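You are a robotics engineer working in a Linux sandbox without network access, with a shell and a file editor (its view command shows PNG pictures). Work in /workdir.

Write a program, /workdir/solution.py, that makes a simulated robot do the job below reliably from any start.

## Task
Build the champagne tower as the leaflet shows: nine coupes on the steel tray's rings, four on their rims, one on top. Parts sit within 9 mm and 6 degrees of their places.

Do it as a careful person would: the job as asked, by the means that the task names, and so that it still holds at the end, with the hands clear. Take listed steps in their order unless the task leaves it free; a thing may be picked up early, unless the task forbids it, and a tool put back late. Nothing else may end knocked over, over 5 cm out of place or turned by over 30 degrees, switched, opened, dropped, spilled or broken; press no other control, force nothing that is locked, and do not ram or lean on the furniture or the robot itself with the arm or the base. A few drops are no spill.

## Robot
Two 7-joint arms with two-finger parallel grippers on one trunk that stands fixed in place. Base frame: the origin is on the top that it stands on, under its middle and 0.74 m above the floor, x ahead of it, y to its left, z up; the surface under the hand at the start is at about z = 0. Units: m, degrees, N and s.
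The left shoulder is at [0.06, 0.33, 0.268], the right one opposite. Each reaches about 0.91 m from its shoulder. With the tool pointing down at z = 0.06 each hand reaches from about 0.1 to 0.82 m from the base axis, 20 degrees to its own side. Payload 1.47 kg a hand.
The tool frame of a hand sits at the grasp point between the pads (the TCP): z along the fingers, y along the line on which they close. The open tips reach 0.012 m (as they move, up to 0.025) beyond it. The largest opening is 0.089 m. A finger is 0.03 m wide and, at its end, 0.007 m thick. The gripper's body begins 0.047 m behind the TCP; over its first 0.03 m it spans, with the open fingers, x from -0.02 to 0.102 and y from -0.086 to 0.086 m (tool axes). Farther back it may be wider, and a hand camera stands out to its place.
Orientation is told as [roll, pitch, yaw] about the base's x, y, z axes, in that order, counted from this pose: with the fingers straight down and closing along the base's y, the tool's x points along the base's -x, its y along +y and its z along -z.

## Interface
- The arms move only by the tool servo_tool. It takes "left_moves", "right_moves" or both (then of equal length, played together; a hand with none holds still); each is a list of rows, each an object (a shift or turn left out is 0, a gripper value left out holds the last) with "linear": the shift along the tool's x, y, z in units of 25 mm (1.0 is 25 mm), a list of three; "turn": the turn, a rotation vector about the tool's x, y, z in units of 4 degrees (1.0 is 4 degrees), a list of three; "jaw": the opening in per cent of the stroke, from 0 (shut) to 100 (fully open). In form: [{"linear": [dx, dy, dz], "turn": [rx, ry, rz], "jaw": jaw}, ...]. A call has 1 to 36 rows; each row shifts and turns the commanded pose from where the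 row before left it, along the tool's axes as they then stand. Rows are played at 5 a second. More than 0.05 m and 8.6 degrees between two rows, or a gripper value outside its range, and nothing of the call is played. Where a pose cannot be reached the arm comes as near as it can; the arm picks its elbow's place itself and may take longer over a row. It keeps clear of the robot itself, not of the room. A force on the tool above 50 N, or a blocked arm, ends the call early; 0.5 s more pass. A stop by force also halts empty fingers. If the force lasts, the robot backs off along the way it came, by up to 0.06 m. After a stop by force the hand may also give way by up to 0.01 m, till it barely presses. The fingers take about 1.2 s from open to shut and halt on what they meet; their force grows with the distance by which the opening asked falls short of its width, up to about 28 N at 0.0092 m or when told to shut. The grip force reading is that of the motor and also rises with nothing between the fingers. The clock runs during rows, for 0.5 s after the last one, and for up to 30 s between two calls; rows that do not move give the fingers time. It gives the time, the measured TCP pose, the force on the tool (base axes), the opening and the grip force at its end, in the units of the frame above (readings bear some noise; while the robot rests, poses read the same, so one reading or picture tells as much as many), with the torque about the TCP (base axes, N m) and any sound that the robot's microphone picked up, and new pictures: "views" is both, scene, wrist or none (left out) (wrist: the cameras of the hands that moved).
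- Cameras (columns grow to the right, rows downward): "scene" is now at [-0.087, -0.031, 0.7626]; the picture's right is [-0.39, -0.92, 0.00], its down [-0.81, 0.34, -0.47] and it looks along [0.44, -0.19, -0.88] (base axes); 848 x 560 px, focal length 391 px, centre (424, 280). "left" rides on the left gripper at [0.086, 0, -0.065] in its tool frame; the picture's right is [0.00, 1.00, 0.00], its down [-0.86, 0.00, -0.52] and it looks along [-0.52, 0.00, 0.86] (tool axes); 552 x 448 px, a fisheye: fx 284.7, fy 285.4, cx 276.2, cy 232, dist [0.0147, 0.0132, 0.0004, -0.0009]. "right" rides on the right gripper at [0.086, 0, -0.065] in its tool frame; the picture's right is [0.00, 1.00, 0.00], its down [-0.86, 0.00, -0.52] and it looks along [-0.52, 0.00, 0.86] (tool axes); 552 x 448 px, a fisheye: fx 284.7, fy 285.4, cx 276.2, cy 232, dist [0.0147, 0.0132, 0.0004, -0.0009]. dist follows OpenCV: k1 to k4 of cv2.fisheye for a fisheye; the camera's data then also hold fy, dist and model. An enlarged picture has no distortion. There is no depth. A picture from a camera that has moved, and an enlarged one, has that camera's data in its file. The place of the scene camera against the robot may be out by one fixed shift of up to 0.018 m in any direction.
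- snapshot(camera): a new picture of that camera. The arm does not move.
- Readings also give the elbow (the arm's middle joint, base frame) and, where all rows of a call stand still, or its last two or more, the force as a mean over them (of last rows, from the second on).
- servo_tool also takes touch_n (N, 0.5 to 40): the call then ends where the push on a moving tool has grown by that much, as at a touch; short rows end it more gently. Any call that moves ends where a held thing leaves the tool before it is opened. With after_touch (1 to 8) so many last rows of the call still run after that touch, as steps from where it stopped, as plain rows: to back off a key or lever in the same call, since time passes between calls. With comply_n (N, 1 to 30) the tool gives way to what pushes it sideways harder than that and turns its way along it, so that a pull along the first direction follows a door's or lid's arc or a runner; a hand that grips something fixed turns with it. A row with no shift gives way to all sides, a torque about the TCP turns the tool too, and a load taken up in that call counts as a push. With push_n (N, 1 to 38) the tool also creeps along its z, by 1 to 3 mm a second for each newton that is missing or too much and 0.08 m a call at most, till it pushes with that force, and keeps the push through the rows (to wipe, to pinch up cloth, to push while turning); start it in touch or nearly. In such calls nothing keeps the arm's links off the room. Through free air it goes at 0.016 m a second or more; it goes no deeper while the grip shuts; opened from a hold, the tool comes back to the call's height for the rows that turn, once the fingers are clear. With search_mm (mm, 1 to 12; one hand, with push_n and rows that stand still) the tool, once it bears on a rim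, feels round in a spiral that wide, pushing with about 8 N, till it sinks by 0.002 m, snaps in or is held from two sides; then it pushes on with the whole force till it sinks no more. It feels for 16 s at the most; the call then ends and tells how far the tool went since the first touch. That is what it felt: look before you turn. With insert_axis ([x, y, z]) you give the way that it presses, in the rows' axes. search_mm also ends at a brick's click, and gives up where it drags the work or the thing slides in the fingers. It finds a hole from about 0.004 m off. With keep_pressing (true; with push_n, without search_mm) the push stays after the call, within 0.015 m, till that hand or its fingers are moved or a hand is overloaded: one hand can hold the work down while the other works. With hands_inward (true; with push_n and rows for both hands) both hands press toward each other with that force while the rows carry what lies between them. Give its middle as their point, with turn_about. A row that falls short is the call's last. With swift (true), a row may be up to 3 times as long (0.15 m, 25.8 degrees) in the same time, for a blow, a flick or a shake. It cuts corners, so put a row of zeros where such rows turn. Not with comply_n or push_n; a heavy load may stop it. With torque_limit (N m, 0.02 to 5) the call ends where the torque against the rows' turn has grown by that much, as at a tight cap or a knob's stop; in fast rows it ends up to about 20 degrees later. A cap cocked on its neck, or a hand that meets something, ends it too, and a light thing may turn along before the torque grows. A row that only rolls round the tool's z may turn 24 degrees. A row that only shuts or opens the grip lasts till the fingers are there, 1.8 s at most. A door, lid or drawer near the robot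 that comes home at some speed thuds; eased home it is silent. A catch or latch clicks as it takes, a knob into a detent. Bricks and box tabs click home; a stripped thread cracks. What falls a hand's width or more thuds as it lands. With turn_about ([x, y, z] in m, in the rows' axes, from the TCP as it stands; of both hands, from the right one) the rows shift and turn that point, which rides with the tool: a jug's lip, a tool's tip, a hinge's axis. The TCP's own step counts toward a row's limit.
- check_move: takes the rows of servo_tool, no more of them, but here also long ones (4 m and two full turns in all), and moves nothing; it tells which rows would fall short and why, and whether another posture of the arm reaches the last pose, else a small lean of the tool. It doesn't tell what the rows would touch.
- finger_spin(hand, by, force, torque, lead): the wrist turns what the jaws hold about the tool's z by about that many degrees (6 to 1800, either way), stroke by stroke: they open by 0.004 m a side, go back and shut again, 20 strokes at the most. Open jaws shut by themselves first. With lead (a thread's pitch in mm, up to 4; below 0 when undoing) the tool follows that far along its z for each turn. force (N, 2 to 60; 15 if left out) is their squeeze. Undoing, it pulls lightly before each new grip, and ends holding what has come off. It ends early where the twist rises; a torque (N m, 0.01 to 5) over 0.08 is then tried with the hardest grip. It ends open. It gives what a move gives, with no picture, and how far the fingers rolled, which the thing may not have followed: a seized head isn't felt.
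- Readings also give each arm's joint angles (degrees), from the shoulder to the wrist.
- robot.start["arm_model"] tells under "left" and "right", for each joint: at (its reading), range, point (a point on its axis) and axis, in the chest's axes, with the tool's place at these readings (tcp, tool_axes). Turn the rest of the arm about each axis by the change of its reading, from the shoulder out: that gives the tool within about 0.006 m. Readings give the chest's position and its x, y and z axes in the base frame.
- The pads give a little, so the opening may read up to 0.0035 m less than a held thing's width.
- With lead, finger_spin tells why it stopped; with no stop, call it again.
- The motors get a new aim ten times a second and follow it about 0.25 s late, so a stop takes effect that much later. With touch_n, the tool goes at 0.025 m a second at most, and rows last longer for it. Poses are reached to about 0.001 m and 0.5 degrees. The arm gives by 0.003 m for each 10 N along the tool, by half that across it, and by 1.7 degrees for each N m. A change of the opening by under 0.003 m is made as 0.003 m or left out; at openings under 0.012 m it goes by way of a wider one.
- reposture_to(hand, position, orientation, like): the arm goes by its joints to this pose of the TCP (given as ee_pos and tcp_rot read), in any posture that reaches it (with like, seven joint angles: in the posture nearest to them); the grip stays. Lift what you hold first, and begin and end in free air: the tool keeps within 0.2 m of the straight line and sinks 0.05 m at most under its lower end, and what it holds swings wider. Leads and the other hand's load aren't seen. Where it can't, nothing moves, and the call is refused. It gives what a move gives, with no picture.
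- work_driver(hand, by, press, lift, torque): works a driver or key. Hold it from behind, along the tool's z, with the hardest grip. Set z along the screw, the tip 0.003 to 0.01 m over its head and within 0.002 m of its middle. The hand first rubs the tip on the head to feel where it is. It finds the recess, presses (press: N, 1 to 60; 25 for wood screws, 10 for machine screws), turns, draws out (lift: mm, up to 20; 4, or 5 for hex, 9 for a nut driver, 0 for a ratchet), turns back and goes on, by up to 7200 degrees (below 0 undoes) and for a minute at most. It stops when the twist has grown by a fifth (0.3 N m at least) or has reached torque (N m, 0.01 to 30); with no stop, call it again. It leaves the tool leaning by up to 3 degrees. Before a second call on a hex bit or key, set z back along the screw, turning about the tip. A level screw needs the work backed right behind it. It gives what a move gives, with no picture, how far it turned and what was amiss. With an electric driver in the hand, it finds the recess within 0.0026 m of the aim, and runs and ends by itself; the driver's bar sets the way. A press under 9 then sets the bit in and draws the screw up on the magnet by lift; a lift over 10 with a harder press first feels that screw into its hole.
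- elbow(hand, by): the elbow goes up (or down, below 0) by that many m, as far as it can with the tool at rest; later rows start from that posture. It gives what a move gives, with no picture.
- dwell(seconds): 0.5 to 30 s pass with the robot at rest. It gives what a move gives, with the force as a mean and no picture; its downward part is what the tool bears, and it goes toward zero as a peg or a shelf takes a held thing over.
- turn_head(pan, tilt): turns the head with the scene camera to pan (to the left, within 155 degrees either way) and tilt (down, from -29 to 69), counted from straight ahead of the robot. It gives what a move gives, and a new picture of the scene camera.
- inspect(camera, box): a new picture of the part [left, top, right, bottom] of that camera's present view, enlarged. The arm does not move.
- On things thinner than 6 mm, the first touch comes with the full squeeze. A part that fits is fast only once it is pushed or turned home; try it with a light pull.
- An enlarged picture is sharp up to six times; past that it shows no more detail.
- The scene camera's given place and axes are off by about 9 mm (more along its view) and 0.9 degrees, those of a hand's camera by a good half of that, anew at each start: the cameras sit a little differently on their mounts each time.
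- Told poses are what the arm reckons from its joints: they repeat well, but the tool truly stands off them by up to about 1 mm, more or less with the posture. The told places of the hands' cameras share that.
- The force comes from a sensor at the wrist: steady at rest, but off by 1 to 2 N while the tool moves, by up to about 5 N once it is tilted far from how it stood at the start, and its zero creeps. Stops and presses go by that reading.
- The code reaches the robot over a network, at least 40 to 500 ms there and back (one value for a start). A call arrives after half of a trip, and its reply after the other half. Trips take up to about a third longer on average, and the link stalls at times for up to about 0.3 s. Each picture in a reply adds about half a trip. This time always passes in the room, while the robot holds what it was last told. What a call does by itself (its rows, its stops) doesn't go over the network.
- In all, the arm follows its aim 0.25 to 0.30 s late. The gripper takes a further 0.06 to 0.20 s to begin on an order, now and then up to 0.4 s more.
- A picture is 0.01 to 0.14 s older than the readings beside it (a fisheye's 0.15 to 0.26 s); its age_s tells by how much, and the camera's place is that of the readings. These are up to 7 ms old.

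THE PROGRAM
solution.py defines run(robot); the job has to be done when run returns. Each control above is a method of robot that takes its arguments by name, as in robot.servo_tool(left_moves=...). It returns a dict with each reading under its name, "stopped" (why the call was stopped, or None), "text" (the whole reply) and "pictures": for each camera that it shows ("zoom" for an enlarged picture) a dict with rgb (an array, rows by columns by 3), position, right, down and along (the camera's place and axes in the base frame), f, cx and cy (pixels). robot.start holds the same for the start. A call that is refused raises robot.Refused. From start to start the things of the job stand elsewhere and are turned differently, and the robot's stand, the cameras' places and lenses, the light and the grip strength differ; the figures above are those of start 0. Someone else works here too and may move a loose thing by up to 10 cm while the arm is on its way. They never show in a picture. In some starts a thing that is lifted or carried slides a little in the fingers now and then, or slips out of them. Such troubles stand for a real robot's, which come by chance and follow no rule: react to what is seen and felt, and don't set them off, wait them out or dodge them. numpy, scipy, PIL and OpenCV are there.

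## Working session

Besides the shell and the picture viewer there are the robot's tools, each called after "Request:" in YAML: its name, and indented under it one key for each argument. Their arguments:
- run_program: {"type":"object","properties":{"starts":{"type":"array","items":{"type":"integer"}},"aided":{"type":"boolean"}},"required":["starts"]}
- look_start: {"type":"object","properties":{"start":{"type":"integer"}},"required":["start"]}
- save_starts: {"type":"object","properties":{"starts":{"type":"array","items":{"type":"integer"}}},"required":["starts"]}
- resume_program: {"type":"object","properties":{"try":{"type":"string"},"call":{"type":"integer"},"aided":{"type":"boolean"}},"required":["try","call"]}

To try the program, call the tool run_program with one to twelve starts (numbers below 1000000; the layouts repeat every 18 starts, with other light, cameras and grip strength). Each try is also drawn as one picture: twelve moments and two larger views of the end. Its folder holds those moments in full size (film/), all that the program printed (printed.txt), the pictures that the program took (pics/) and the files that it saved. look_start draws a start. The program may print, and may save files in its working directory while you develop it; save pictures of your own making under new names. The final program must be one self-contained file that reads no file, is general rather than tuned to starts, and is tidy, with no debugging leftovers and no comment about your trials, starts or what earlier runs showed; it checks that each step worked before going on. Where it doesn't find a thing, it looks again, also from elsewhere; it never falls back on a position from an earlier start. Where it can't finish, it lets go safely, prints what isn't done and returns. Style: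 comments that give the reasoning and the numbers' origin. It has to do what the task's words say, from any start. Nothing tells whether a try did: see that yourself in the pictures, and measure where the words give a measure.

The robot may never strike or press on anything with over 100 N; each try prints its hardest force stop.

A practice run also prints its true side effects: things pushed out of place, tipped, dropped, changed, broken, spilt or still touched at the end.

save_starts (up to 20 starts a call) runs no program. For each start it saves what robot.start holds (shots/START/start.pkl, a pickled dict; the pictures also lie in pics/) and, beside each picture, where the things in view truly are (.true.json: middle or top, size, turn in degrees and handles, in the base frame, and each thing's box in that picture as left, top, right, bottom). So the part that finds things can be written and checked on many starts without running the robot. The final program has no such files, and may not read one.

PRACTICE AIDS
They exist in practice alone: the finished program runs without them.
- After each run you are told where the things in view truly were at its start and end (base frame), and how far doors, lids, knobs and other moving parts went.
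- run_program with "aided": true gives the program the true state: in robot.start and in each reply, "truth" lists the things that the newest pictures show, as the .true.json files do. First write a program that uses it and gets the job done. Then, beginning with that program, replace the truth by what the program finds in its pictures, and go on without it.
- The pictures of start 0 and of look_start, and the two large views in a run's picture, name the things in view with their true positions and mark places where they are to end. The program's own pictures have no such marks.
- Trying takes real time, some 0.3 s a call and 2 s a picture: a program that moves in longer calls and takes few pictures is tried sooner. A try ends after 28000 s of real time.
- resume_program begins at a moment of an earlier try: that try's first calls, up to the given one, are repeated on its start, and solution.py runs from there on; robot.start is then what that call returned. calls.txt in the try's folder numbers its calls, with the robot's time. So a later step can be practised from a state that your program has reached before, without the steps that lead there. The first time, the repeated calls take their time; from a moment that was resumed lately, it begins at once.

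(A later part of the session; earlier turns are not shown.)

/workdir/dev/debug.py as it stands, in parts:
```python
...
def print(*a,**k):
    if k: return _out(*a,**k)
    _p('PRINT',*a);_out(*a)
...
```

View /workdir/runs/013_start2002/film.png

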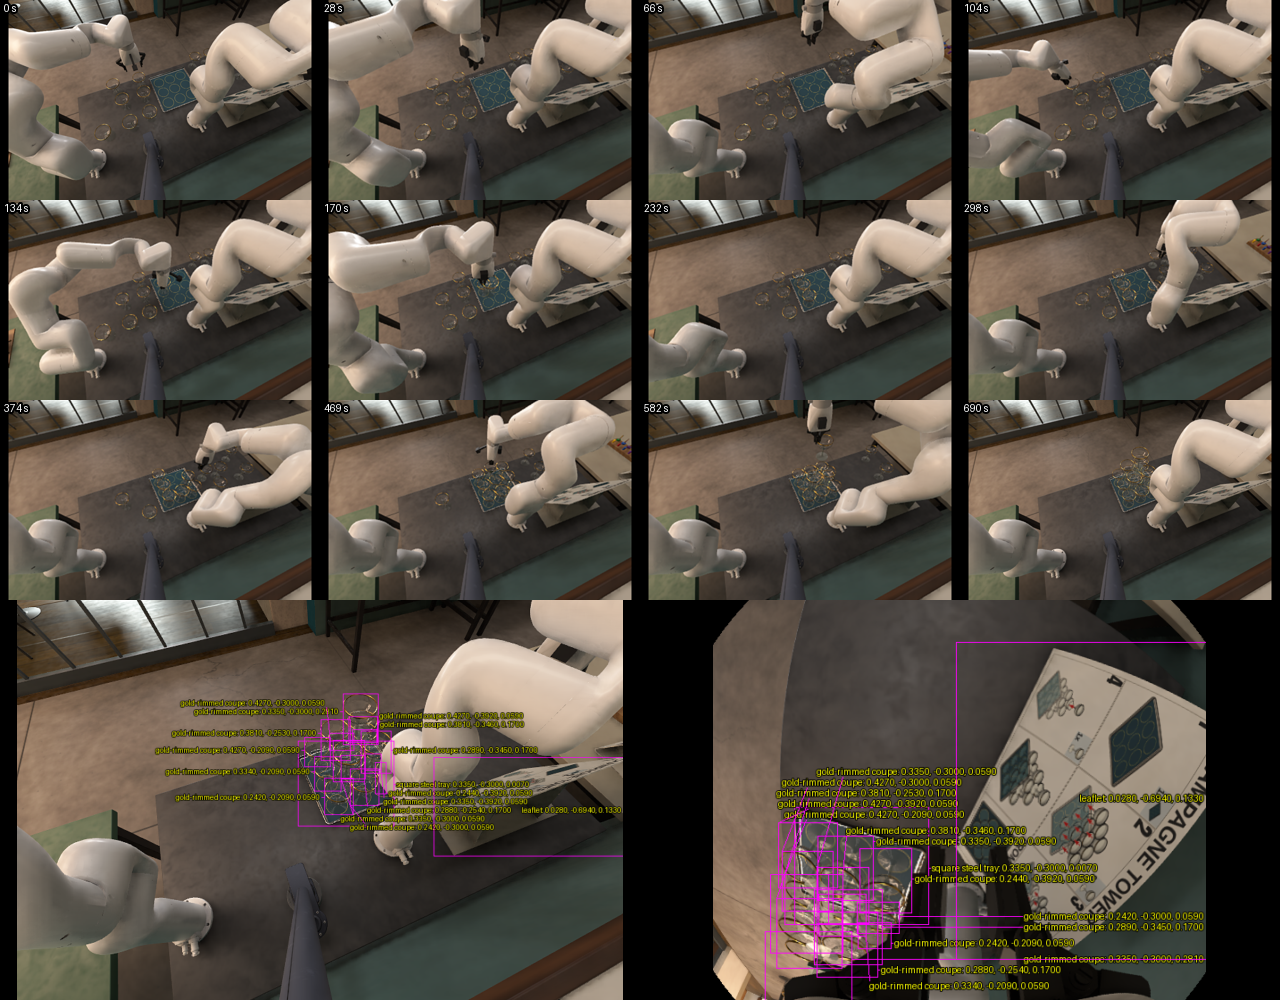

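```bash
cd /workdir && sed -n 420,800p solution.py
```

```text
                (turns[7] @ self.model_tool[0] + shifts[7], turns[7] @ self.model_tool[1]))

    def paces(self, leg, step, eased=False):
        """Stances along a leg, at most step and 7.5 degrees apart (a row may turn 8.6)."""
        change = np.diff(leg, axis=0)
        length = np.linalg.norm([change[:, 0], change[:, 1] * leg[1:, 0], change[:, 2]], axis=0)
        turn = np.linalg.norm([change[:, 1] + change[:, 3], change[:, 4], change[:, 5]], axis=0)
        cost = np.r_[0, np.cumsum(np.maximum(length / step, turn / np.radians(7.5)) + 1e-9)]
        pace = np.ones(int(np.ceil(cost[-1])))
        if eased and cost[-1] > 1:  # gentle starts and stops spare the pinch and keep corners true
            pace = np.r_[0.3, 0.7, pace[2:], 0.7, 0.3]
        marks = np.cumsum(pace) / pace.sum() * cost[-1]
        return np.array([np.interp(marks, cost, column) for column in leg.T]).T

    def play(self, rows, look=False, touch=None):
        """Plays rows and lets the arm settle; a picture lags the readings by up to 0.26 s."""
        rows = rows + [{}] * (3 if look else 2)
        for first in range(0, len(rows), 36):
            options = {self.name + "_moves": rows[first:first + 36]}
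            if touch:
                options["touch_n"] = touch
            if look and first + 36 >= len(rows):
                options["views"] = "wrist"
            self.read(self.robot.servo_tool(**options))
            if self.reply["stopped"]:
                raise Setback(self.reply["stopped"])

    def follow(self, way, step=0.04, jaw=None, **options):
        """Goes along a way; with jaw, the fingers first move to that opening and settle."""
        rows = [] if jaw is None else [{"jaw": jaw}, {}]
        position, axes = self.position, self.axes
        for leg in way:
            for stance in self.paces(leg, step, eased=True):
                to, turned = self.pose_of(stance)
                rows.append({"linear": ((to - position) @ axes / 0.025).tolist(),
                             "turn": (np.degrees(rotation_vector(axes.T @ turned)) / 4).tolist()})
                position, axes = to, turned
        self.play(rows, **options)
        if np.linalg.norm(self.position - position) > 0.008:
            raise Setback(f"the {self.name} hand fell short of its aim")

    def go(self, stance, **options):
        self.follow([np.array([self.stance, stance])], **options)

    def rise(self, by, **options):
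        self.go(self.stance + [0, 0, by, 0, 0, 0], **options)

    def swing_through(self, postures):
        # In steps of 45 degrees or less the hand strays no more than a cm or two.
        for joints in postures[::-3][::-1]:
            self.read(self.robot.reposture_to(
                hand=self.name, position=self.position.tolist(),
                orientation=list(self.reply[self.name + "_tcp_rot"]),
                like=np.degrees(joints).tolist()))
            if self.reply["stopped"] or abs(self.joints - joints).max() > np.radians(15):
                raise Setback(f"the {self.name} elbow did not swing as asked")

    def view(self):
        """The picture that came with the last move, or else a new one."""
        picture = (self.reply["pictures"].get(self.name)
                   or self.robot.snapshot(camera=self.name)["pictures"][self.name])
        mount = np.zeros(6) if self.mount is None else self.mount
        return View(picture, (self.position, self.axes), mount)

    def pinching(self):
        return self.grip is not None and HELD_GAP[0] < self.gap < HELD_GAP[1]

    def pinch_stance(self, foot, bearing, side):
        """The stance that pinches a coupe at this bearing from its axis, on this side in y."""
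        position = foot + np.r_[PINCH_RADIUS * unit(bearing), PINCH_HEIGHT]
        return self.stance_of(position, fingers_down(bearing - side * np.pi / 2))

    def holding_stance(self, foot, bearing):
        """Likewise for the held coupe: it is to be upright, however it hangs in the fingers."""
        centre, axis = self.grip
        axes = fingers_down(bearing - np.sign(centre[1]) * np.pi / 2)
        axes = righting(axes @ axis) @ axes
        return self.stance_of(foot + BAND_HEIGHT * UP - axes @ centre, axes)

    def held_foot(self):
        centre, axis = self.grip
        return self.position + self.axes @ (centre - BAND_HEIGHT * axis)


def at_height(stance, height):
    return np.r_[stance[:2], height, stance[3:]]


def levelled(stance, height):
    return np.r_[stance[:2], height, stance[3], 0, 0]


# ---------------------------------------------------------------------------------- the job

@dataclass(eq=False)
class Coupe:
    foot: np.ndarray    # the middle of its sole
    tier: int           # 0 on the bench or on the tray
    doubt: float        # grows with the distance and slant from which it was measured


@dataclass
class Route:
    hub: np.ndarray     # the stance at which the elbow swings first, if it has to
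    postures: list      # the steps of that swing


@dataclass(eq=False)
class Job:
    arm: Arm
    coupe: Coupe
    goal: object        # one of PLACES, or a bare spot on the bench as an array
    side: int           # the side of the tool, in its y, on which the coupe hangs
    take: float         # bearing of the pinch from the coupe's axis, where it is taken
    put: float          # and where it is put
    above: np.ndarray   # the stance over the coupe,
    route: Route        # the route there,
    then: list          # and the ways from there on, for a rehearsal


class Builder:
    def __init__(self, robot):
        self.setbacks = (Setback, robot.Refused)
        self.left, self.right = Arm(robot, "left"), Arm(robot, "right")
        self.coupes = []    # all that are known, but for one in a hand
        self.tray = None
        self.failed = []    # the jobs that met a setback

    # ---- what is where

    def foot_of(self, goal):
        if isinstance(goal, np.ndarray):
            return goal
        tier, x, y = goal
        spot = self.tray[0] + self.tray[1] * PITCH * complex(x, y)
        return np.array([spot.real, spot.imag, MAT + tier * HEIGHT])

    def off_tray(self, point):
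        """How far a point lies outside the tray's edge; below 0 over the tray."""
        if self.tray is None:
            return np.inf
        local = (complex(*point[:2]) - self.tray[0]) / self.tray[1]
        return max(abs(local.real), abs(local.imag)) - TRAY_HALF

    def covered(self, coupe):
        return any(other.tier > coupe.tier and apart(other.foot, coupe.foot) < 2 * RADIUS
                   for other in self.coupes)

    def crowds(self, coupe, place):
        return coupe.tier == place[0] and apart(coupe.foot, self.foot_of(place)) < 2 * RADIUS

    def settled(self):
        """The coupes that can stay, by their places: near enough, and in no open place's way."""
        near = {place: coupe for place in PLACES for coupe in self.coupes
                if self.tray and coupe.tier == place[0]
                and apart(coupe.foot, self.foot_of(place)) < IN_PLACE}
        return {place: coupe for place, coupe in near.items()
                if not any(self.crowds(coupe, other) for other in PLACES if other not in near)}

    def open_places(self):
        settled = self.settled()
        return [place for place in PLACES if place not in settled]

    def forget(self, coupes):
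        self.coupes = [coupe for coupe in self.coupes if coupe not in coupes]

    def sight(self, view, tier):
        """The feet of the coupes of one tier that a view shows."""
        feet = []
        for band in view.find(MAT / 2 + tier * HEIGHT + BAND_HEIGHT, BAND_RADIUS):
            on_tray = self.off_tray(band) < 0
            if on_tray or tier == 0:
                # Its direction is better known than its distance, which its height then gives.
                ray = band - view.position
                drop = on_tray * MAT + tier * HEIGHT + BAND_HEIGHT - view.position[2]
                feet.append(view.position + ray * drop / ray[2] - BAND_HEIGHT * UP)
        return feet

    def notice(self, view):
        """Brings the list of coupes up to date from an empty hand's view; returns those seen."""
        seen = []
        for tier in range(min(3, 2 + max([coupe.tier for coupe in self.coupes], default=-1))):
            seen += [self.record(foot, tier, view) for foot in self.sight(view, tier)]
        self.forget([c for c in self.coupes if c not in seen and self.gone(c, view)])
        return seen

    def record(self, foot, tier, view):
        ray = foot + BAND_HEIGHT * UP - view.position
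        doubt = ray @ ray / -ray[2]
        # Two coupes can't stand closer than a bowl's width: any such entry is this one.
        known = sorted((coupe for coupe in self.coupes if coupe.tier == tier
                        and apart(coupe.foot, foot) < 2 * RADIUS - 0.008),
                       key=lambda coupe: apart(coupe.foot, foot))
        self.forget(known[1:])
        if not known:
            self.coupes.append(Coupe(foot, tier, doubt))
            return self.coupes[-1]
        # Sightings with a doubt under 0.3 are good to 1.5 mm; the poorest are good to 4 mm.
        if doubt < max(known[0].doubt, 0.3) or apart(known[0].foot, foot) > 0.008:
            known[0].foot, known[0].doubt = foot, doubt
        return known[0]

    def gone(self, coupe, view):
        """Whether a view shows a coupe's place plainly, with nothing before it, and no band."""
        centre = coupe.foot + BAND_HEIGHT * UP
        screens = np.vstack([HEAD_POST,
                             *(arm.balls(arm.joints)[0][COLUMN] for arm in (self.left, self.right)),
                             *(np.r_[other.foot + BAND_HEIGHT * UP, RADIUS]
                               for other in self.coupes if other.tier > coupe.tier)])
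        sight_line = np.linspace(np.r_[centre, RADIUS], np.r_[view.position, 0], 12)
        band = circle(centre, UP, BAND_RADIUS)
        plain = view.sees(band).sum()
        return (plain > 50 and not self.covered(coupe) and ball_gap(sight_line, screens) > 0
                and apart(centre, view.position) < view.position[2] - centre[2]
                and view.trace(band, 3)[0].sum() < 0.6 * plain)

    def look(self, arm):
        view = arm.view()
        self.recheck_tray(view.find(MAT, RING_RADIUS))
        return self.notice(view)

    def recheck_tray(self, rings):
        """Takes up the tray's new place if it has been moved."""
        tray = fit_tray(rings)
        if tray and self.tray:
            if abs(tray[0] - self.tray[0]) + PITCH * abs(tray[1] - self.tray[1]) > IN_PLACE:
                self.tray = tray

    def survey(self, arm, further):
        """Looks over an arm's part of the bench, with the camera on three sides of the hand."""
        self.park(self.other(arm))
        # (distance, bearing, twist) in m and degrees; the left arm's part lies to its right.
        stops = ([(0.46, -20, 0), (0.42, -45, -80), (0.54, -62, 0), (0.42, -52, 80)]
                 if arm is self.left else
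                 [(0.46, -62, 80), (0.48, -42, 0), (0.42, -42, -80), (0.38, -8, -80),
                  (0.38, 5, 0), (0.38, 20, 80)])
        views = []
        for distance, bearing, twist in stops:
            stance = np.array([distance + further, np.radians(bearing), SURVEY_HEIGHT,
                               np.radians(twist), 0, 0])
            route = self.route(arm, stance)
            if route:
                self.travel(arm, stance, route, look=True)
                views.append(arm.view())
        if arm.mount is None:
            arm.mount = calibrate(views)
        if arm.mount is None:
            return
        if arm is self.right and self.tray is None:
            self.tray = fit_tray([ring for view in views for ring in view.find(MAT, RING_RADIUS)
                                  if apart(ring, view.position) < 0.25])
        for view in views:
            self.notice(view)

    # ---- finding a way

    def other(self, arm):
        return self.right if arm is self.left else self.left

    def crossing(self, arm, start, end, hang=TIPS):
        """The way between two stances, over all coupes; hang is what hangs below the TCP."""
        leg = np.linspace(start, end, 40)
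        spots = arm.shoulder[:2] + leg[:, :1] * unit(leg[:, 1]).T
        tops = np.full(len(leg), MAT + HEIGHT)      # one may have been put anywhere on the bench
        for coupe in self.coupes:
            # The hand with its camera reaches 0.12 m out from the TCP.
            near = np.linalg.norm(spots - coupe.foot[:2], axis=1) < RADIUS + 0.125
            tops[near] = np.maximum(tops[near], coupe.foot[2] + HEIGHT)
        ramps = tops - np.linalg.norm(spots[:, None] - spots, axis=2)   # climb at 45 degrees
        leg[:, 2] = np.maximum(leg[:, 2], ramps.max(1) + HEADROOM + hang)
        return [np.array([start, leg[0]]), leg]

    def overlook(self, arm, stance, sole):
        """The stance over this one that shows the coupes whose soles are at this height."""
        above = levelled(stance, max(stance[2], sole + LOOK_HEIGHT))
        return self.crossing(arm, above, above)[-1][-1]

    def delivery(self, arm, start, end, side):
        """The ways, for a rehearsal, that carry a coupe to a stance and leave it there."""
        carry = self.crossing(arm, start, end, PINCH_HEIGHT)
        return [([*carry, np.array([carry[-1][-1], end])], side),
                ([np.array([end, self.overlook(arm, end, end[2] - PINCH_HEIGHT)])], 0)]

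    def obstacles(self, arm, but=None):
        """Balls round the rest of the robot, and the coupes' bowls as (x, y, top)."""
        other = self.other(arm)
        links, tool = other.balls(other.joints)
        bowls = [coupe.foot + HEIGHT * UP for coupe in self.coupes if coupe is not but]
        return np.vstack([HEAD_POST, links, hand_balls(*tool)]), np.array(bowls).reshape(-1, 3)

    def room(self, arm, joints, obstacles, side=0):
        """The least gap between an arm in this posture and all else; side: of a held coupe."""
        links, (position, axes) = arm.balls(joints)
        hand = hand_balls(position, axes)
        gaps = [clearance(np.vstack([links[LIMBS], hand]), obstacles),
                ball_gap(hand, links[COLUMN]),
                (links[LIMBS, 2] - links[LIMBS, 3]).min() - LEAFLET_CORNER[2]]
        if side:
            load = position + np.array([[0, side * PINCH_RADIUS, z] for z in (0.02, 0.1)]) @ axes.T
            gaps.append(ball_gap(np.c_[load, [RADIUS, RADIUS]],
                                 np.vstack([obstacles[0], links[COLUMN]])))
        # Joint stops count as well, 20 degrees as 4 cm. The elbow is straight at 23 degrees and
        # may fold nearly to its stop.
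        slack = np.minimum(joints - arm.limits[:, 0], arm.limits[:, 1] - joints)
        slack[3] = min(joints[3] - np.radians(40), 3 * slack[3])
        return min(*gaps, 0.115 * slack.min())

    def rehearse(self, arm, joints, ways, obstacles, floor):
        """Follows (way, side) pairs in the model: the least room on them, and the last posture.
        It gives up where the room falls below floor."""
        least = AMPLE
        for way, side in ways:
            for stance in np.vstack([arm.paces(leg, 0.04) for leg in way]):
                before, joints = joints, arm.track(joints, stance)
                # Near a singular posture the joints whirl and the model can't foresee them: a
                # step of 14 degrees counts as ample room, one of 30 as scant.
                calm = 0.1 * (0.65 - abs(joints - before).max())
                least = min(least, calm, self.room(arm, joints, obstacles, side))
                if least < floor:
                    return least, joints
        return least, joints

    def least_room(self, arm, obstacles):
        """The room that a move must keep; an arm that has less already may still get away."""
        return min(SCANT, self.room(arm, arm.joints, obstacles) - 0.004)

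    def route(self, arm, to, then=(), but=None):
        """How to get to a stance in a posture that also suits the ways that follow, or None.

        The servo picks the elbow's place with no regard for the room. If its choice would come
        too near anything, the hand first goes out to the hub and the elbow is swung there."""
        def ways(start):
            return [(self.crossing(arm, start, to), 0), *then]

        obstacles = self.obstacles(arm, but)
        least = self.least_room(arm, obstacles)
        room = self.rehearse(arm, arm.joints, ways(arm.stance), obstacles, least)[0]
        best, merit = (Route(None, []), room) if room >= least else (None, SCANT - 0.02)
        if merit >= AMPLE:
            return best
        hub = levelled(np.r_[max(arm.stance[0], HUB), arm.stance[1:]],
                       max(arm.stance[2], LOOK_HEIGHT))
        out = self.crossing(arm, arm.stance, hub)
        room, joints = self.rehearse(arm, arm.joints, [(out, 0)], obstacles, least - 0.006)
        if room < least - 0.006:    # stretching out is the way out of a tight spot
            return best
        hub = out[-1][-1]
        onward = ways(hub)
        for sense in (1, -1):
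            postures = [joints, *arm.swings(joints, hub, sense)]
            for steps, posture in enumerate(postures):
                price = 0.003 + 0.0005 * steps      # a swing has to be worth its while
                wanted = max(SCANT, merit + price)
                if wanted > AMPLE or self.room(arm, posture, obstacles) < least:
                    break
                room = self.rehearse(arm, posture, onward, obstacles, wanted)[0]
                if room >= wanted:
                    best, merit = Route(hub, postures[1:steps + 1]), room - price
        return best

    def travel(self, arm, to, route, **options):
        arm.parked = False
        if route.hub is not None:
            arm.follow(self.crossing(arm, arm.stance, route.hub))
            arm.swing_through(route.postures)
        arm.follow(self.crossing(arm, arm.stance, to), **options)

    def trim_elbow(self, arm, ways, but=None):
        """After a long move the elbow can be 3 cm from where it was foreseen. So the ways that
        follow are rehearsed again from the true posture, and if need be the elbow is nudged."""
        def room(joints):
            return self.rehearse(arm, joints, ways, obstacles, -AMPLE)[0]

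        obstacles = self.obstacles(arm, but)
        if room(arm.joints) >= SCANT:
            return
        nudged = [joints for sense in (1, -1)
                  for joints in islice(arm.swings(arm.joints, arm.stance, sense), 2)]
        best = max([arm.joints, *nudged], key=room)
        if room(best) < SCANT / 2:
            raise Setback(f"the {arm.name} arm has too little room for this move")
```

```bash
cd /workdir && sed -n 800,1174p solution.py
```

```text
            raise Setback(f"the {arm.name} arm has too little room for this move")
        if best is not arm.joints:
            arm.swing_through([best])

    def park(self, arm):
        """Takes an arm out to its own side, clear of the other's work and above the leaflet."""
        if arm.parked:
            return
        bearing = np.radians(35 if arm is self.left else -70)
        stance = np.array([0.43, bearing, SURVEY_HEIGHT + 0.02, 0, 0, 0])
        route = self.route(arm, stance)
        if route is None:
            raise Setback(f"the {arm.name} arm has no clear way to its side")
        self.travel(arm, stance, route)
        arm.parked = True
        # The shoulder bulges to one side, which faces away from the middle of the bench, and so
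        # from the other hand, while the first joint reads -80 degrees or less.
        postures, obstacles = [arm.joints], self.obstacles(arm)
        for joints in arm.swings(arm.joints, arm.stance, -1):
            if postures[-1][0] < np.radians(-80) or self.room(arm, joints, obstacles) < 2 * SCANT:
                break
            postures.append(joints)
        arm.swing_through(postures[1:])

    # ---- choosing the next move

    def finger_room(self, foot, bearing, but):
        """The gap between the open outer finger and the nearest other bowl."""
        corners = (foot[:2] + (PINCH_RADIUS + FINGER[:, :1]) * unit(bearing)
                   + FINGER[:, 1:] * unit(bearing + np.pi / 2))
        return min((np.linalg.norm(corners - coupe.foot[:2], axis=1).min() - RADIUS
                    for coupe in self.coupes
                    if coupe is not but and coupe.foot[2] > foot[2] - HEIGHT / 2), default=1)

    def pinches(self, arm, foot, side, but=None):
        """The better bearings for a pinch on a coupe at foot, as (cost, bearing), best first."""
        rated, obstacles = [], self.obstacles(arm, but)
        for bearing in np.radians(np.arange(0, 360, 15)):
            stance = arm.pinch_stance(foot, bearing, side)
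            distance, twist = stance[[0, 3]]
            finger = self.finger_room(foot, bearing, but)
            hand = min(clearance(hand_balls(*arm.pose_of(stance + [0, 0, up, 0, 0, 0])), obstacles)
                       for up in (0, 0.07, 0.14))
            if finger > 0.003 and hand > SCANT and 0.16 < distance < 0.69 and abs(twist) < 2.4:
                # Wanted: 2 cm beside the finger, ample room for the hand, an arm neither folded
                # nor stretched, and a wrist near the middle of its range.
                rated.append((200 * max(0, 0.02 - finger) + 200 * max(0, AMPLE - hand)
                              + 25 * max(0, 0.33 - distance, distance - 0.52) + 0.3 * twist ** 2,
                              bearing))
        best = []
        for cost, bearing in sorted(rated):
            if all(abs(wrapped(bearing - other)) > 0.6 for _, other in best):
                best.append((cost, bearing))
        return best[:3]

    def failures(self, arm, coupe, goal):
        """How often this very move has gone wrong."""
        return sum(job.arm is arm and apart(job.coupe.foot, coupe.foot) < 0.015
                   and apart(self.foot_of(job.goal), self.foot_of(goal)) < 0.015
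                   for job in self.failed)

    def plan(self, arm, coupe, goal):
        """The best job that takes this coupe to this goal with this arm, or None."""
        self.park(self.other(arm))
        foot = self.foot_of(goal)
        options = sorted((take_cost + put_cost, side, take, put) for side in (1, -1)
                         for take_cost, take in self.pinches(arm, coupe.foot, side, coupe)
                         for put_cost, put in self.pinches(arm, foot, side, coupe))[:8]
        skip = self.failures(arm, coupe, goal)     # a new try is made in a new way
        for _, side, take, put in options[skip:] + options[:skip]:
            start, end = arm.pinch_stance(coupe.foot, take, side), arm.pinch_stance(foot, put, side)
            above = self.overlook(arm, start, coupe.foot[2])
            then = [([np.array([above, start])], 0), *self.delivery(arm, start, end, side)]
            route = self.route(arm, above, then, coupe)
            if route:
                return Job(arm, coupe, goal, side, take, put, above, route, then)
        return None

    def awkwardness(self, foot):
        """Above 0 where the right arm is cramped, stretched or has to pass the head's post."""
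        distance = apart(foot, self.right.shoulder)
        return max(0.24 - distance, distance - 0.58, 0.18 - foot[0] if foot[1] > 0 else -1)

    def bare_spots(self, near, but=None):
        """Bare spots on the bench that suit the right arm, the nearest to a point first."""
        spots = [np.array([x, y, 0]) for x in np.arange(0.2, 0.47, 0.02)
                 for y in np.arange(-0.7, 0.2, 0.02)]
        return sorted((spot for spot in spots
                       if self.off_tray(spot) > 0.07 and self.awkwardness(spot) < -0.03
                       and all(apart(spot, other.foot) > 0.11
                               for other in self.coupes if other is not but)),
                      key=lambda spot: apart(spot, near))

    def candidates(self):
        """(arm, coupe, goal) in the order in which they are worth trying."""
        wanting = self.open_places()
        # Tier by tier, as the leaflet goes. The row next to the right shoulder comes first,
        # while the finger still has free room on its far side.
        places = [place for place in wanting if place[0] == wanting[0][0]]
        settled = self.settled().values()
        loose = [c for c in self.coupes if c not in settled and not self.covered(c)]
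        strays = [coupe for coupe in loose if self.off_tray(coupe.foot) < 0]
        benched = [coupe for coupe in loose if coupe not in strays]

        def free(coupe):
            return [place for place in places if not any(
                self.crowds(other, place) for other in self.coupes if other is not coupe)]

        for coupe in sorted(strays, key=lambda c: -c.tier):
            for place in sorted(free(coupe), key=lambda p: apart(self.foot_of(p), coupe.foot))[:2]:
                yield self.right, coupe, place
        # The right arm stands at the tray. What is awkward for it goes first, with the left arm,
        # which just reaches the nearest rings.
        awkward = sorted((coupe for coupe in benched if self.left.mount is not None
                          and self.awkwardness(coupe.foot) > 0
                          and apart(coupe.foot, self.left.shoulder) < 0.68),
                         key=lambda c: -self.awkwardness(c.foot))
        for coupe in awkward:
            for place in free(coupe):
                if place[0] == 0 and apart(self.foot_of(place), self.left.shoulder) < 0.655:
                    yield self.left, coupe, place
        # Those next to the tray go early, before the tower is high enough to be in the hand's way.
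        for place in free(None)[:2]:
            for coupe in sorted(benched, key=lambda c: self.off_tray(c.foot)):
                yield self.right, coupe, place
        # Failing all that, a coupe is first brought to where the right arm takes it with ease.
        uneasy = [coupe for coupe in benched if self.awkwardness(coupe.foot) > -0.02]
        for arm, coupes in ((self.left, awkward), (self.right, strays + uneasy)):
            for coupe in coupes:
                for spot in self.bare_spots(coupe.foot, coupe)[:3]:
                    yield arm, coupe, spot

    def next_job(self):
        choices = sorted(self.candidates(), key=lambda choice: self.failures(*choice))
        return next(filter(None, (self.plan(*choice) for choice in choices)), None)

    # ---- moving one coupe

    def pick(self, job):
        """Pinches the coupe and lifts it a little. It is looked at again on the way down."""
        arm, coupe = job.arm, job.coupe
        planned = coupe.foot
        self.travel(arm, job.above, job.route, look=True)
        self.trim_elbow(arm, job.then, coupe)
        for _ in range(4):
            if coupe not in self.look(arm) or apart(coupe.foot, planned) > 0.015:
                raise Setback("a coupe is no longer where it was seen")
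            if self.finger_room(coupe.foot, job.take, coupe) < 0.002:
                raise Setback("another coupe is in the finger's way")
            if coupe in self.settled().values():
                raise Setback("a closer look shows the coupe in its place")
            pinch = arm.pinch_stance(coupe.foot, job.take, job.side)
            ready = at_height(pinch, pinch[2] + 0.03)   # the tips 14 mm above the rim
            if np.linalg.norm(arm.pose_of(ready)[0] - arm.position) < 0.003:
                break
            arm.go(ready, look=True)
        else:
            raise Setback("the hand does not come to stand over the rim")
        arm.go(pinch, step=0.004, touch=TOUCH)
        self.forget([coupe])
        arm.grip = np.array([0, job.side * PINCH_RADIUS, PINCH_HEIGHT - BAND_HEIGHT]), -UP
        arm.rise(0.012, step=0.005, jaw=0, look=True)
        self.inspect_grip(arm)
        # It is carried over other glass only if the pads still have most of the upright wall.
        centre, axis = arm.grip
        slid = centre[2] - PINCH_HEIGHT + BAND_HEIGHT + centre[1] * axis[1] / axis[2]
        if slid > 0.006 or -axis[2] < np.cos(np.radians(8)):
            raise Setback("the coupe has slid in the fingers")

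    def inspect_grip(self, arm):
        """Measures the held coupe afresh, notes the other coupes in view, and returns the view."""
        if not arm.pinching():
            raise Setback("no coupe is between the fingers")
        view = arm.view()
        arm.grip = view.find_held(arm.grip) or arm.grip     # the opening proves that it is there
        for tier in range(2):
            for foot in self.sight(view, tier):
                if np.linalg.norm(foot - arm.held_foot()) > RADIUS:
                    self.record(foot, tier, view)
        return view

    def drift(self, goal, view):
        """How far this view puts what is under a place off where it belongs on the tray.

        The arm's reckoning is out by up to 1 mm, differently in each posture; aiming at the
        place as this view shows it takes that out."""
        if isinstance(goal, np.ndarray):
            return np.zeros(3)
        if goal[0] == 0:
            marks = view.find(MAT, RING_RADIUS)
            self.recheck_tray(marks)
        else:
            marks = self.sight(view, goal[0] - 1)
        feet = [self.foot_of(place) for place in PLACES if place[0] == max(goal[0] - 1, 0)]
        offsets = [(mark - foot) * [1, 1, 0] for mark in marks for foot in feet
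                   if apart(mark, foot) < 0.004]
        return np.median(offsets, axis=0) if len(offsets) > 2 else np.zeros(3)

    def clear_of_neighbours(self, foot):
        """Shifts an aim by the little that keeps 3 mm between this bowl and the next ones."""
        aim = foot.copy()
        others = [c.foot for c in self.coupes if abs(c.foot[2] - foot[2]) < HEIGHT / 2]
        for _ in range(20):
            for other in others:
                away = aim[:2] - other[:2]
                distance = np.linalg.norm(away)
                aim[:2] += 0.2 * away / distance * max(0, 2 * RADIUS + 0.003 - distance)
        if apart(aim, foot) > 0.005 or any(apart(aim, o) < 2 * RADIUS - 0.001 for o in others):
            raise Setback("another coupe stands in the way of this one's place")
        return aim

    def carry(self, arm, goal, bearing):
        """Brings the held coupe above its goal, and returns where its foot is to stand."""
        for _ in range(3):
            planned = self.foot_of(goal)
            end = arm.holding_stance(planned, bearing)
            arm.follow(self.crossing(arm, arm.stance, end, end[2] - planned[2]), look=True)
            self.trim_elbow(arm, self.delivery(arm, arm.stance, end, np.sign(arm.grip[0][1])))
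            drift = self.drift(goal, self.inspect_grip(arm))
            if apart(self.foot_of(goal), planned) < IN_PLACE:
                return self.foot_of(goal) + drift
        raise Setback("the tray does not stay in one place")

    def lower(self, arm, foot, bearing):
        """Lowers the held coupe till its support bears it."""
        def sink_to(height, **options):
            aim = self.clear_of_neighbours(foot)
            if self.finger_room(aim, bearing, None) < 0.001:
                raise Setback("another coupe is in the finger's way")
            end = arm.holding_stance(aim + height * UP, bearing)
            above = at_height(end, max(arm.stance[2], end[2]))
            arm.follow([np.array([arm.stance, above]), np.array([above, end])], touch=TOUCH,
                       **options)

        # The foot passes the neighbours' rims with 13 mm to spare, the bowl with only 4 mm. So
        # the aim is taken anew 30 mm up, before the bowl gets between them.
        if arm.held_foot()[2] > foot[2] + 0.04:
            sink_to(0.03, step=0.005, look=True)
            self.inspect_grip(arm)
        hanging = arm.lift_force
        try:
            sink_to(0.0015, step=0.004)
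        except Setback:
            if not arm.pinching() or arm.held_foot()[2] > foot[2] + 0.004:
                raise
        # The coupe weighs 1.5 N and the wrist reads to 0.3 N at rest. The arm gives 0.3 mm a
        # newton, so after a step of 0.8 mm the foot presses with under 3 N.
        for _ in range(15):
            if arm.lift_force > hanging + 1:
                return
            arm.play([{"linear": (-0.0008 * UP @ arm.axes / 0.025).tolist()}])
        raise Setback("nothing bears the coupe where it should stand")

    def set_down(self, arm, foot, bearing):
        """Stands the held coupe on foot, from above it, lets go and sees that it stays."""
        for tries_left in (2, 1, 0):
            try:
                self.lower(arm, foot, bearing)
                break
            except Setback:
                if not tries_left or not arm.pinching():
                    raise
                arm.rise(0.015, step=0.005, look=True)
                self.inspect_grip(arm)
        standing = Coupe(np.r_[arm.held_foot()[:2], foot[2]], round(foot[2] / HEIGHT), np.inf)
        self.coupes.append(standing)
        if not any(standing in seen for seen in self.withdraw(arm, foot[2])):
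            self.forget([standing])
            raise Setback("the coupe is not seen standing where it was put")

    def withdraw(self, arm, sole=0.0):
        """Opens the fingers, draws them straight up, and yields the coupes seen from there, with
        the camera on one side of the hand after another."""
        arm.grip = None
        above = self.overlook(arm, arm.stance, sole)
        arm.go(above, jaw=OPEN, look=True)
        yield self.look(arm)
        for twist in sorted(np.radians([-100, -35, 35, 100]), key=lambda t: abs(t - above[3]))[1:3]:
            stance = np.r_[above[:3], twist, 0, 0]
            route = self.route(arm, stance)
            if route:
                self.travel(arm, stance, route, look=True)
                yield self.look(arm)

    def put_back(self, job):
        """Sets the held coupe down where it came from, or else on a bare spot of the bench."""
        arm, origin, tries = job.arm, job.coupe.foot, self.failed.count(job) - 1
        if not tries and apart(arm.held_foot(), origin) < 0.02:
            self.set_down(arm, origin, arm.stance[1] + arm.stance[3] + job.side * np.pi / 2)
            return
        obstacles = self.obstacles(arm)
        least = self.least_room(arm, obstacles)
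        for spot in [origin, *self.bare_spots(arm.position)[::5]][tries:]:
            if any(apart(spot, c.foot) < 2 * RADIUS and c.foot[2] > spot[2] - HEIGHT / 2
                   for c in self.coupes):
                continue
            for _, bearing in self.pinches(arm, spot, job.side):
                end = arm.pinch_stance(spot, bearing, job.side)
                ways = self.delivery(arm, arm.stance, end, job.side)
                if self.rehearse(arm, arm.joints, ways, obstacles, least)[0] >= least:
                    self.set_down(arm, self.carry(arm, spot, bearing), bearing)
                    return
        raise Setback("there is nowhere to put the coupe down")

    def recover(self, job):
        """Frees the hand after a setback, and looks at what has become of the coupe."""
        if job.arm.pinching():
            self.put_back(job)
            return
        known = job.coupe in self.coupes
        for seen in self.withdraw(job.arm):
            all_known = len(self.coupes) >= len(PLACES)
            if all_known and (job.coupe in seen or job.coupe not in self.coupes):
                return
        if known and job.coupe not in seen:
            self.forget([job.coupe])

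    # ---- the whole

    def build(self):
        for arm in (self.right, self.left):
            arm.go(at_height(arm.stance, SURVEY_HEIGHT + 0.02), jaw=OPEN)
        surveys = [0.0, 0.05, -0.03, 0.08, 0.02]    # each looks from another distance
        job = None
        for _ in range(5 * len(PLACES)):
            try:
                if job:
                    self.recover(job)
                    job = None
                if not self.open_places():
                    return
                job = self.next_job() if self.tray else None
                if job:
                    self.pick(job)
                    self.set_down(job.arm, self.carry(job.arm, job.goal, job.put), job.put)
                    job = None
                elif surveys:
                    further = surveys.pop(0)
                    self.survey(self.left, further)
                    self.survey(self.right, further)
                else:
                    return
            except self.setbacks as setback:
                print("Setback:", setback)
                if job:
                    self.failed.append(job)

    def finish(self):
        """Clears the hands and reports."""
        for arm in (self.right, self.left):
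            try:
                if arm.pinching():
                    self.let_down(arm)
                self.park(arm)
            except self.setbacks as setback:
                print("Setback:", setback)
        missing = self.open_places()
        print(f"Not done: no coupe at (tier, x, y) {missing}" if missing else "The tower stands.")

    def let_down(self, arm):
        """The last resort: lowers the held coupe till it meets something, and only then lets go."""
        try:
            arm.rise(-arm.held_foot()[2] - 0.005, step=0.004, touch=TOUCH)
        except Setback:
            pass
        next(self.withdraw(arm))


def run(robot):
    builder = Builder(robot)
    try:
        builder.build()
    except builder.setbacks as setback:
        print("Setback:", setback)
    builder.finish()
```

```bash
cd /workdir && python3 -c "
print(sorted(s%18 for s in [1001,2002,3003,4004,5005,6006,7007,8008,9009,10010,11011,12016]))
print([s%18 for s in [180000,270003,360006,450007,540014,630017,720018,810021,900024,90025,99032,135035]])"
ls runs/013_start11011/pics | grep png | tail -4
python3 - <<'EOF'
from PIL import Image
import glob
ims=[]
for s in (11011,5005):
    f=sorted(glob.glob(f'/workdir/runs/013_start{s}/film/*.png'))[-1]
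    im=Image.open(f); print(f, im.size)
    w,h=im.size
    ims.append(im.crop((int(.38*w),int(.18*h),int(.72*w),int(.66*h))).resize((640,600),Image.LANCZOS))
out=Image.new('RGB',(1280,600))
for i,im in enumerate(ims): out.paste(im,(640*i,0))
out.save('/tmp/final_towers.png')
EOF
```

```text
[1, 2, 4, 5, 8, 9, 10, 11, 12, 13, 15, 16]
[0, 3, 6, 7, 14, 17, 0, 3, 6, 7, 14, 17]
236_right.png
238_right.png
239_right.png
244_right.png
/workdir/runs/013_start11011/film/11_685s.png (640, 400)
/workdir/runs/013_start5005/film/11_672s.png (640, 400)
```

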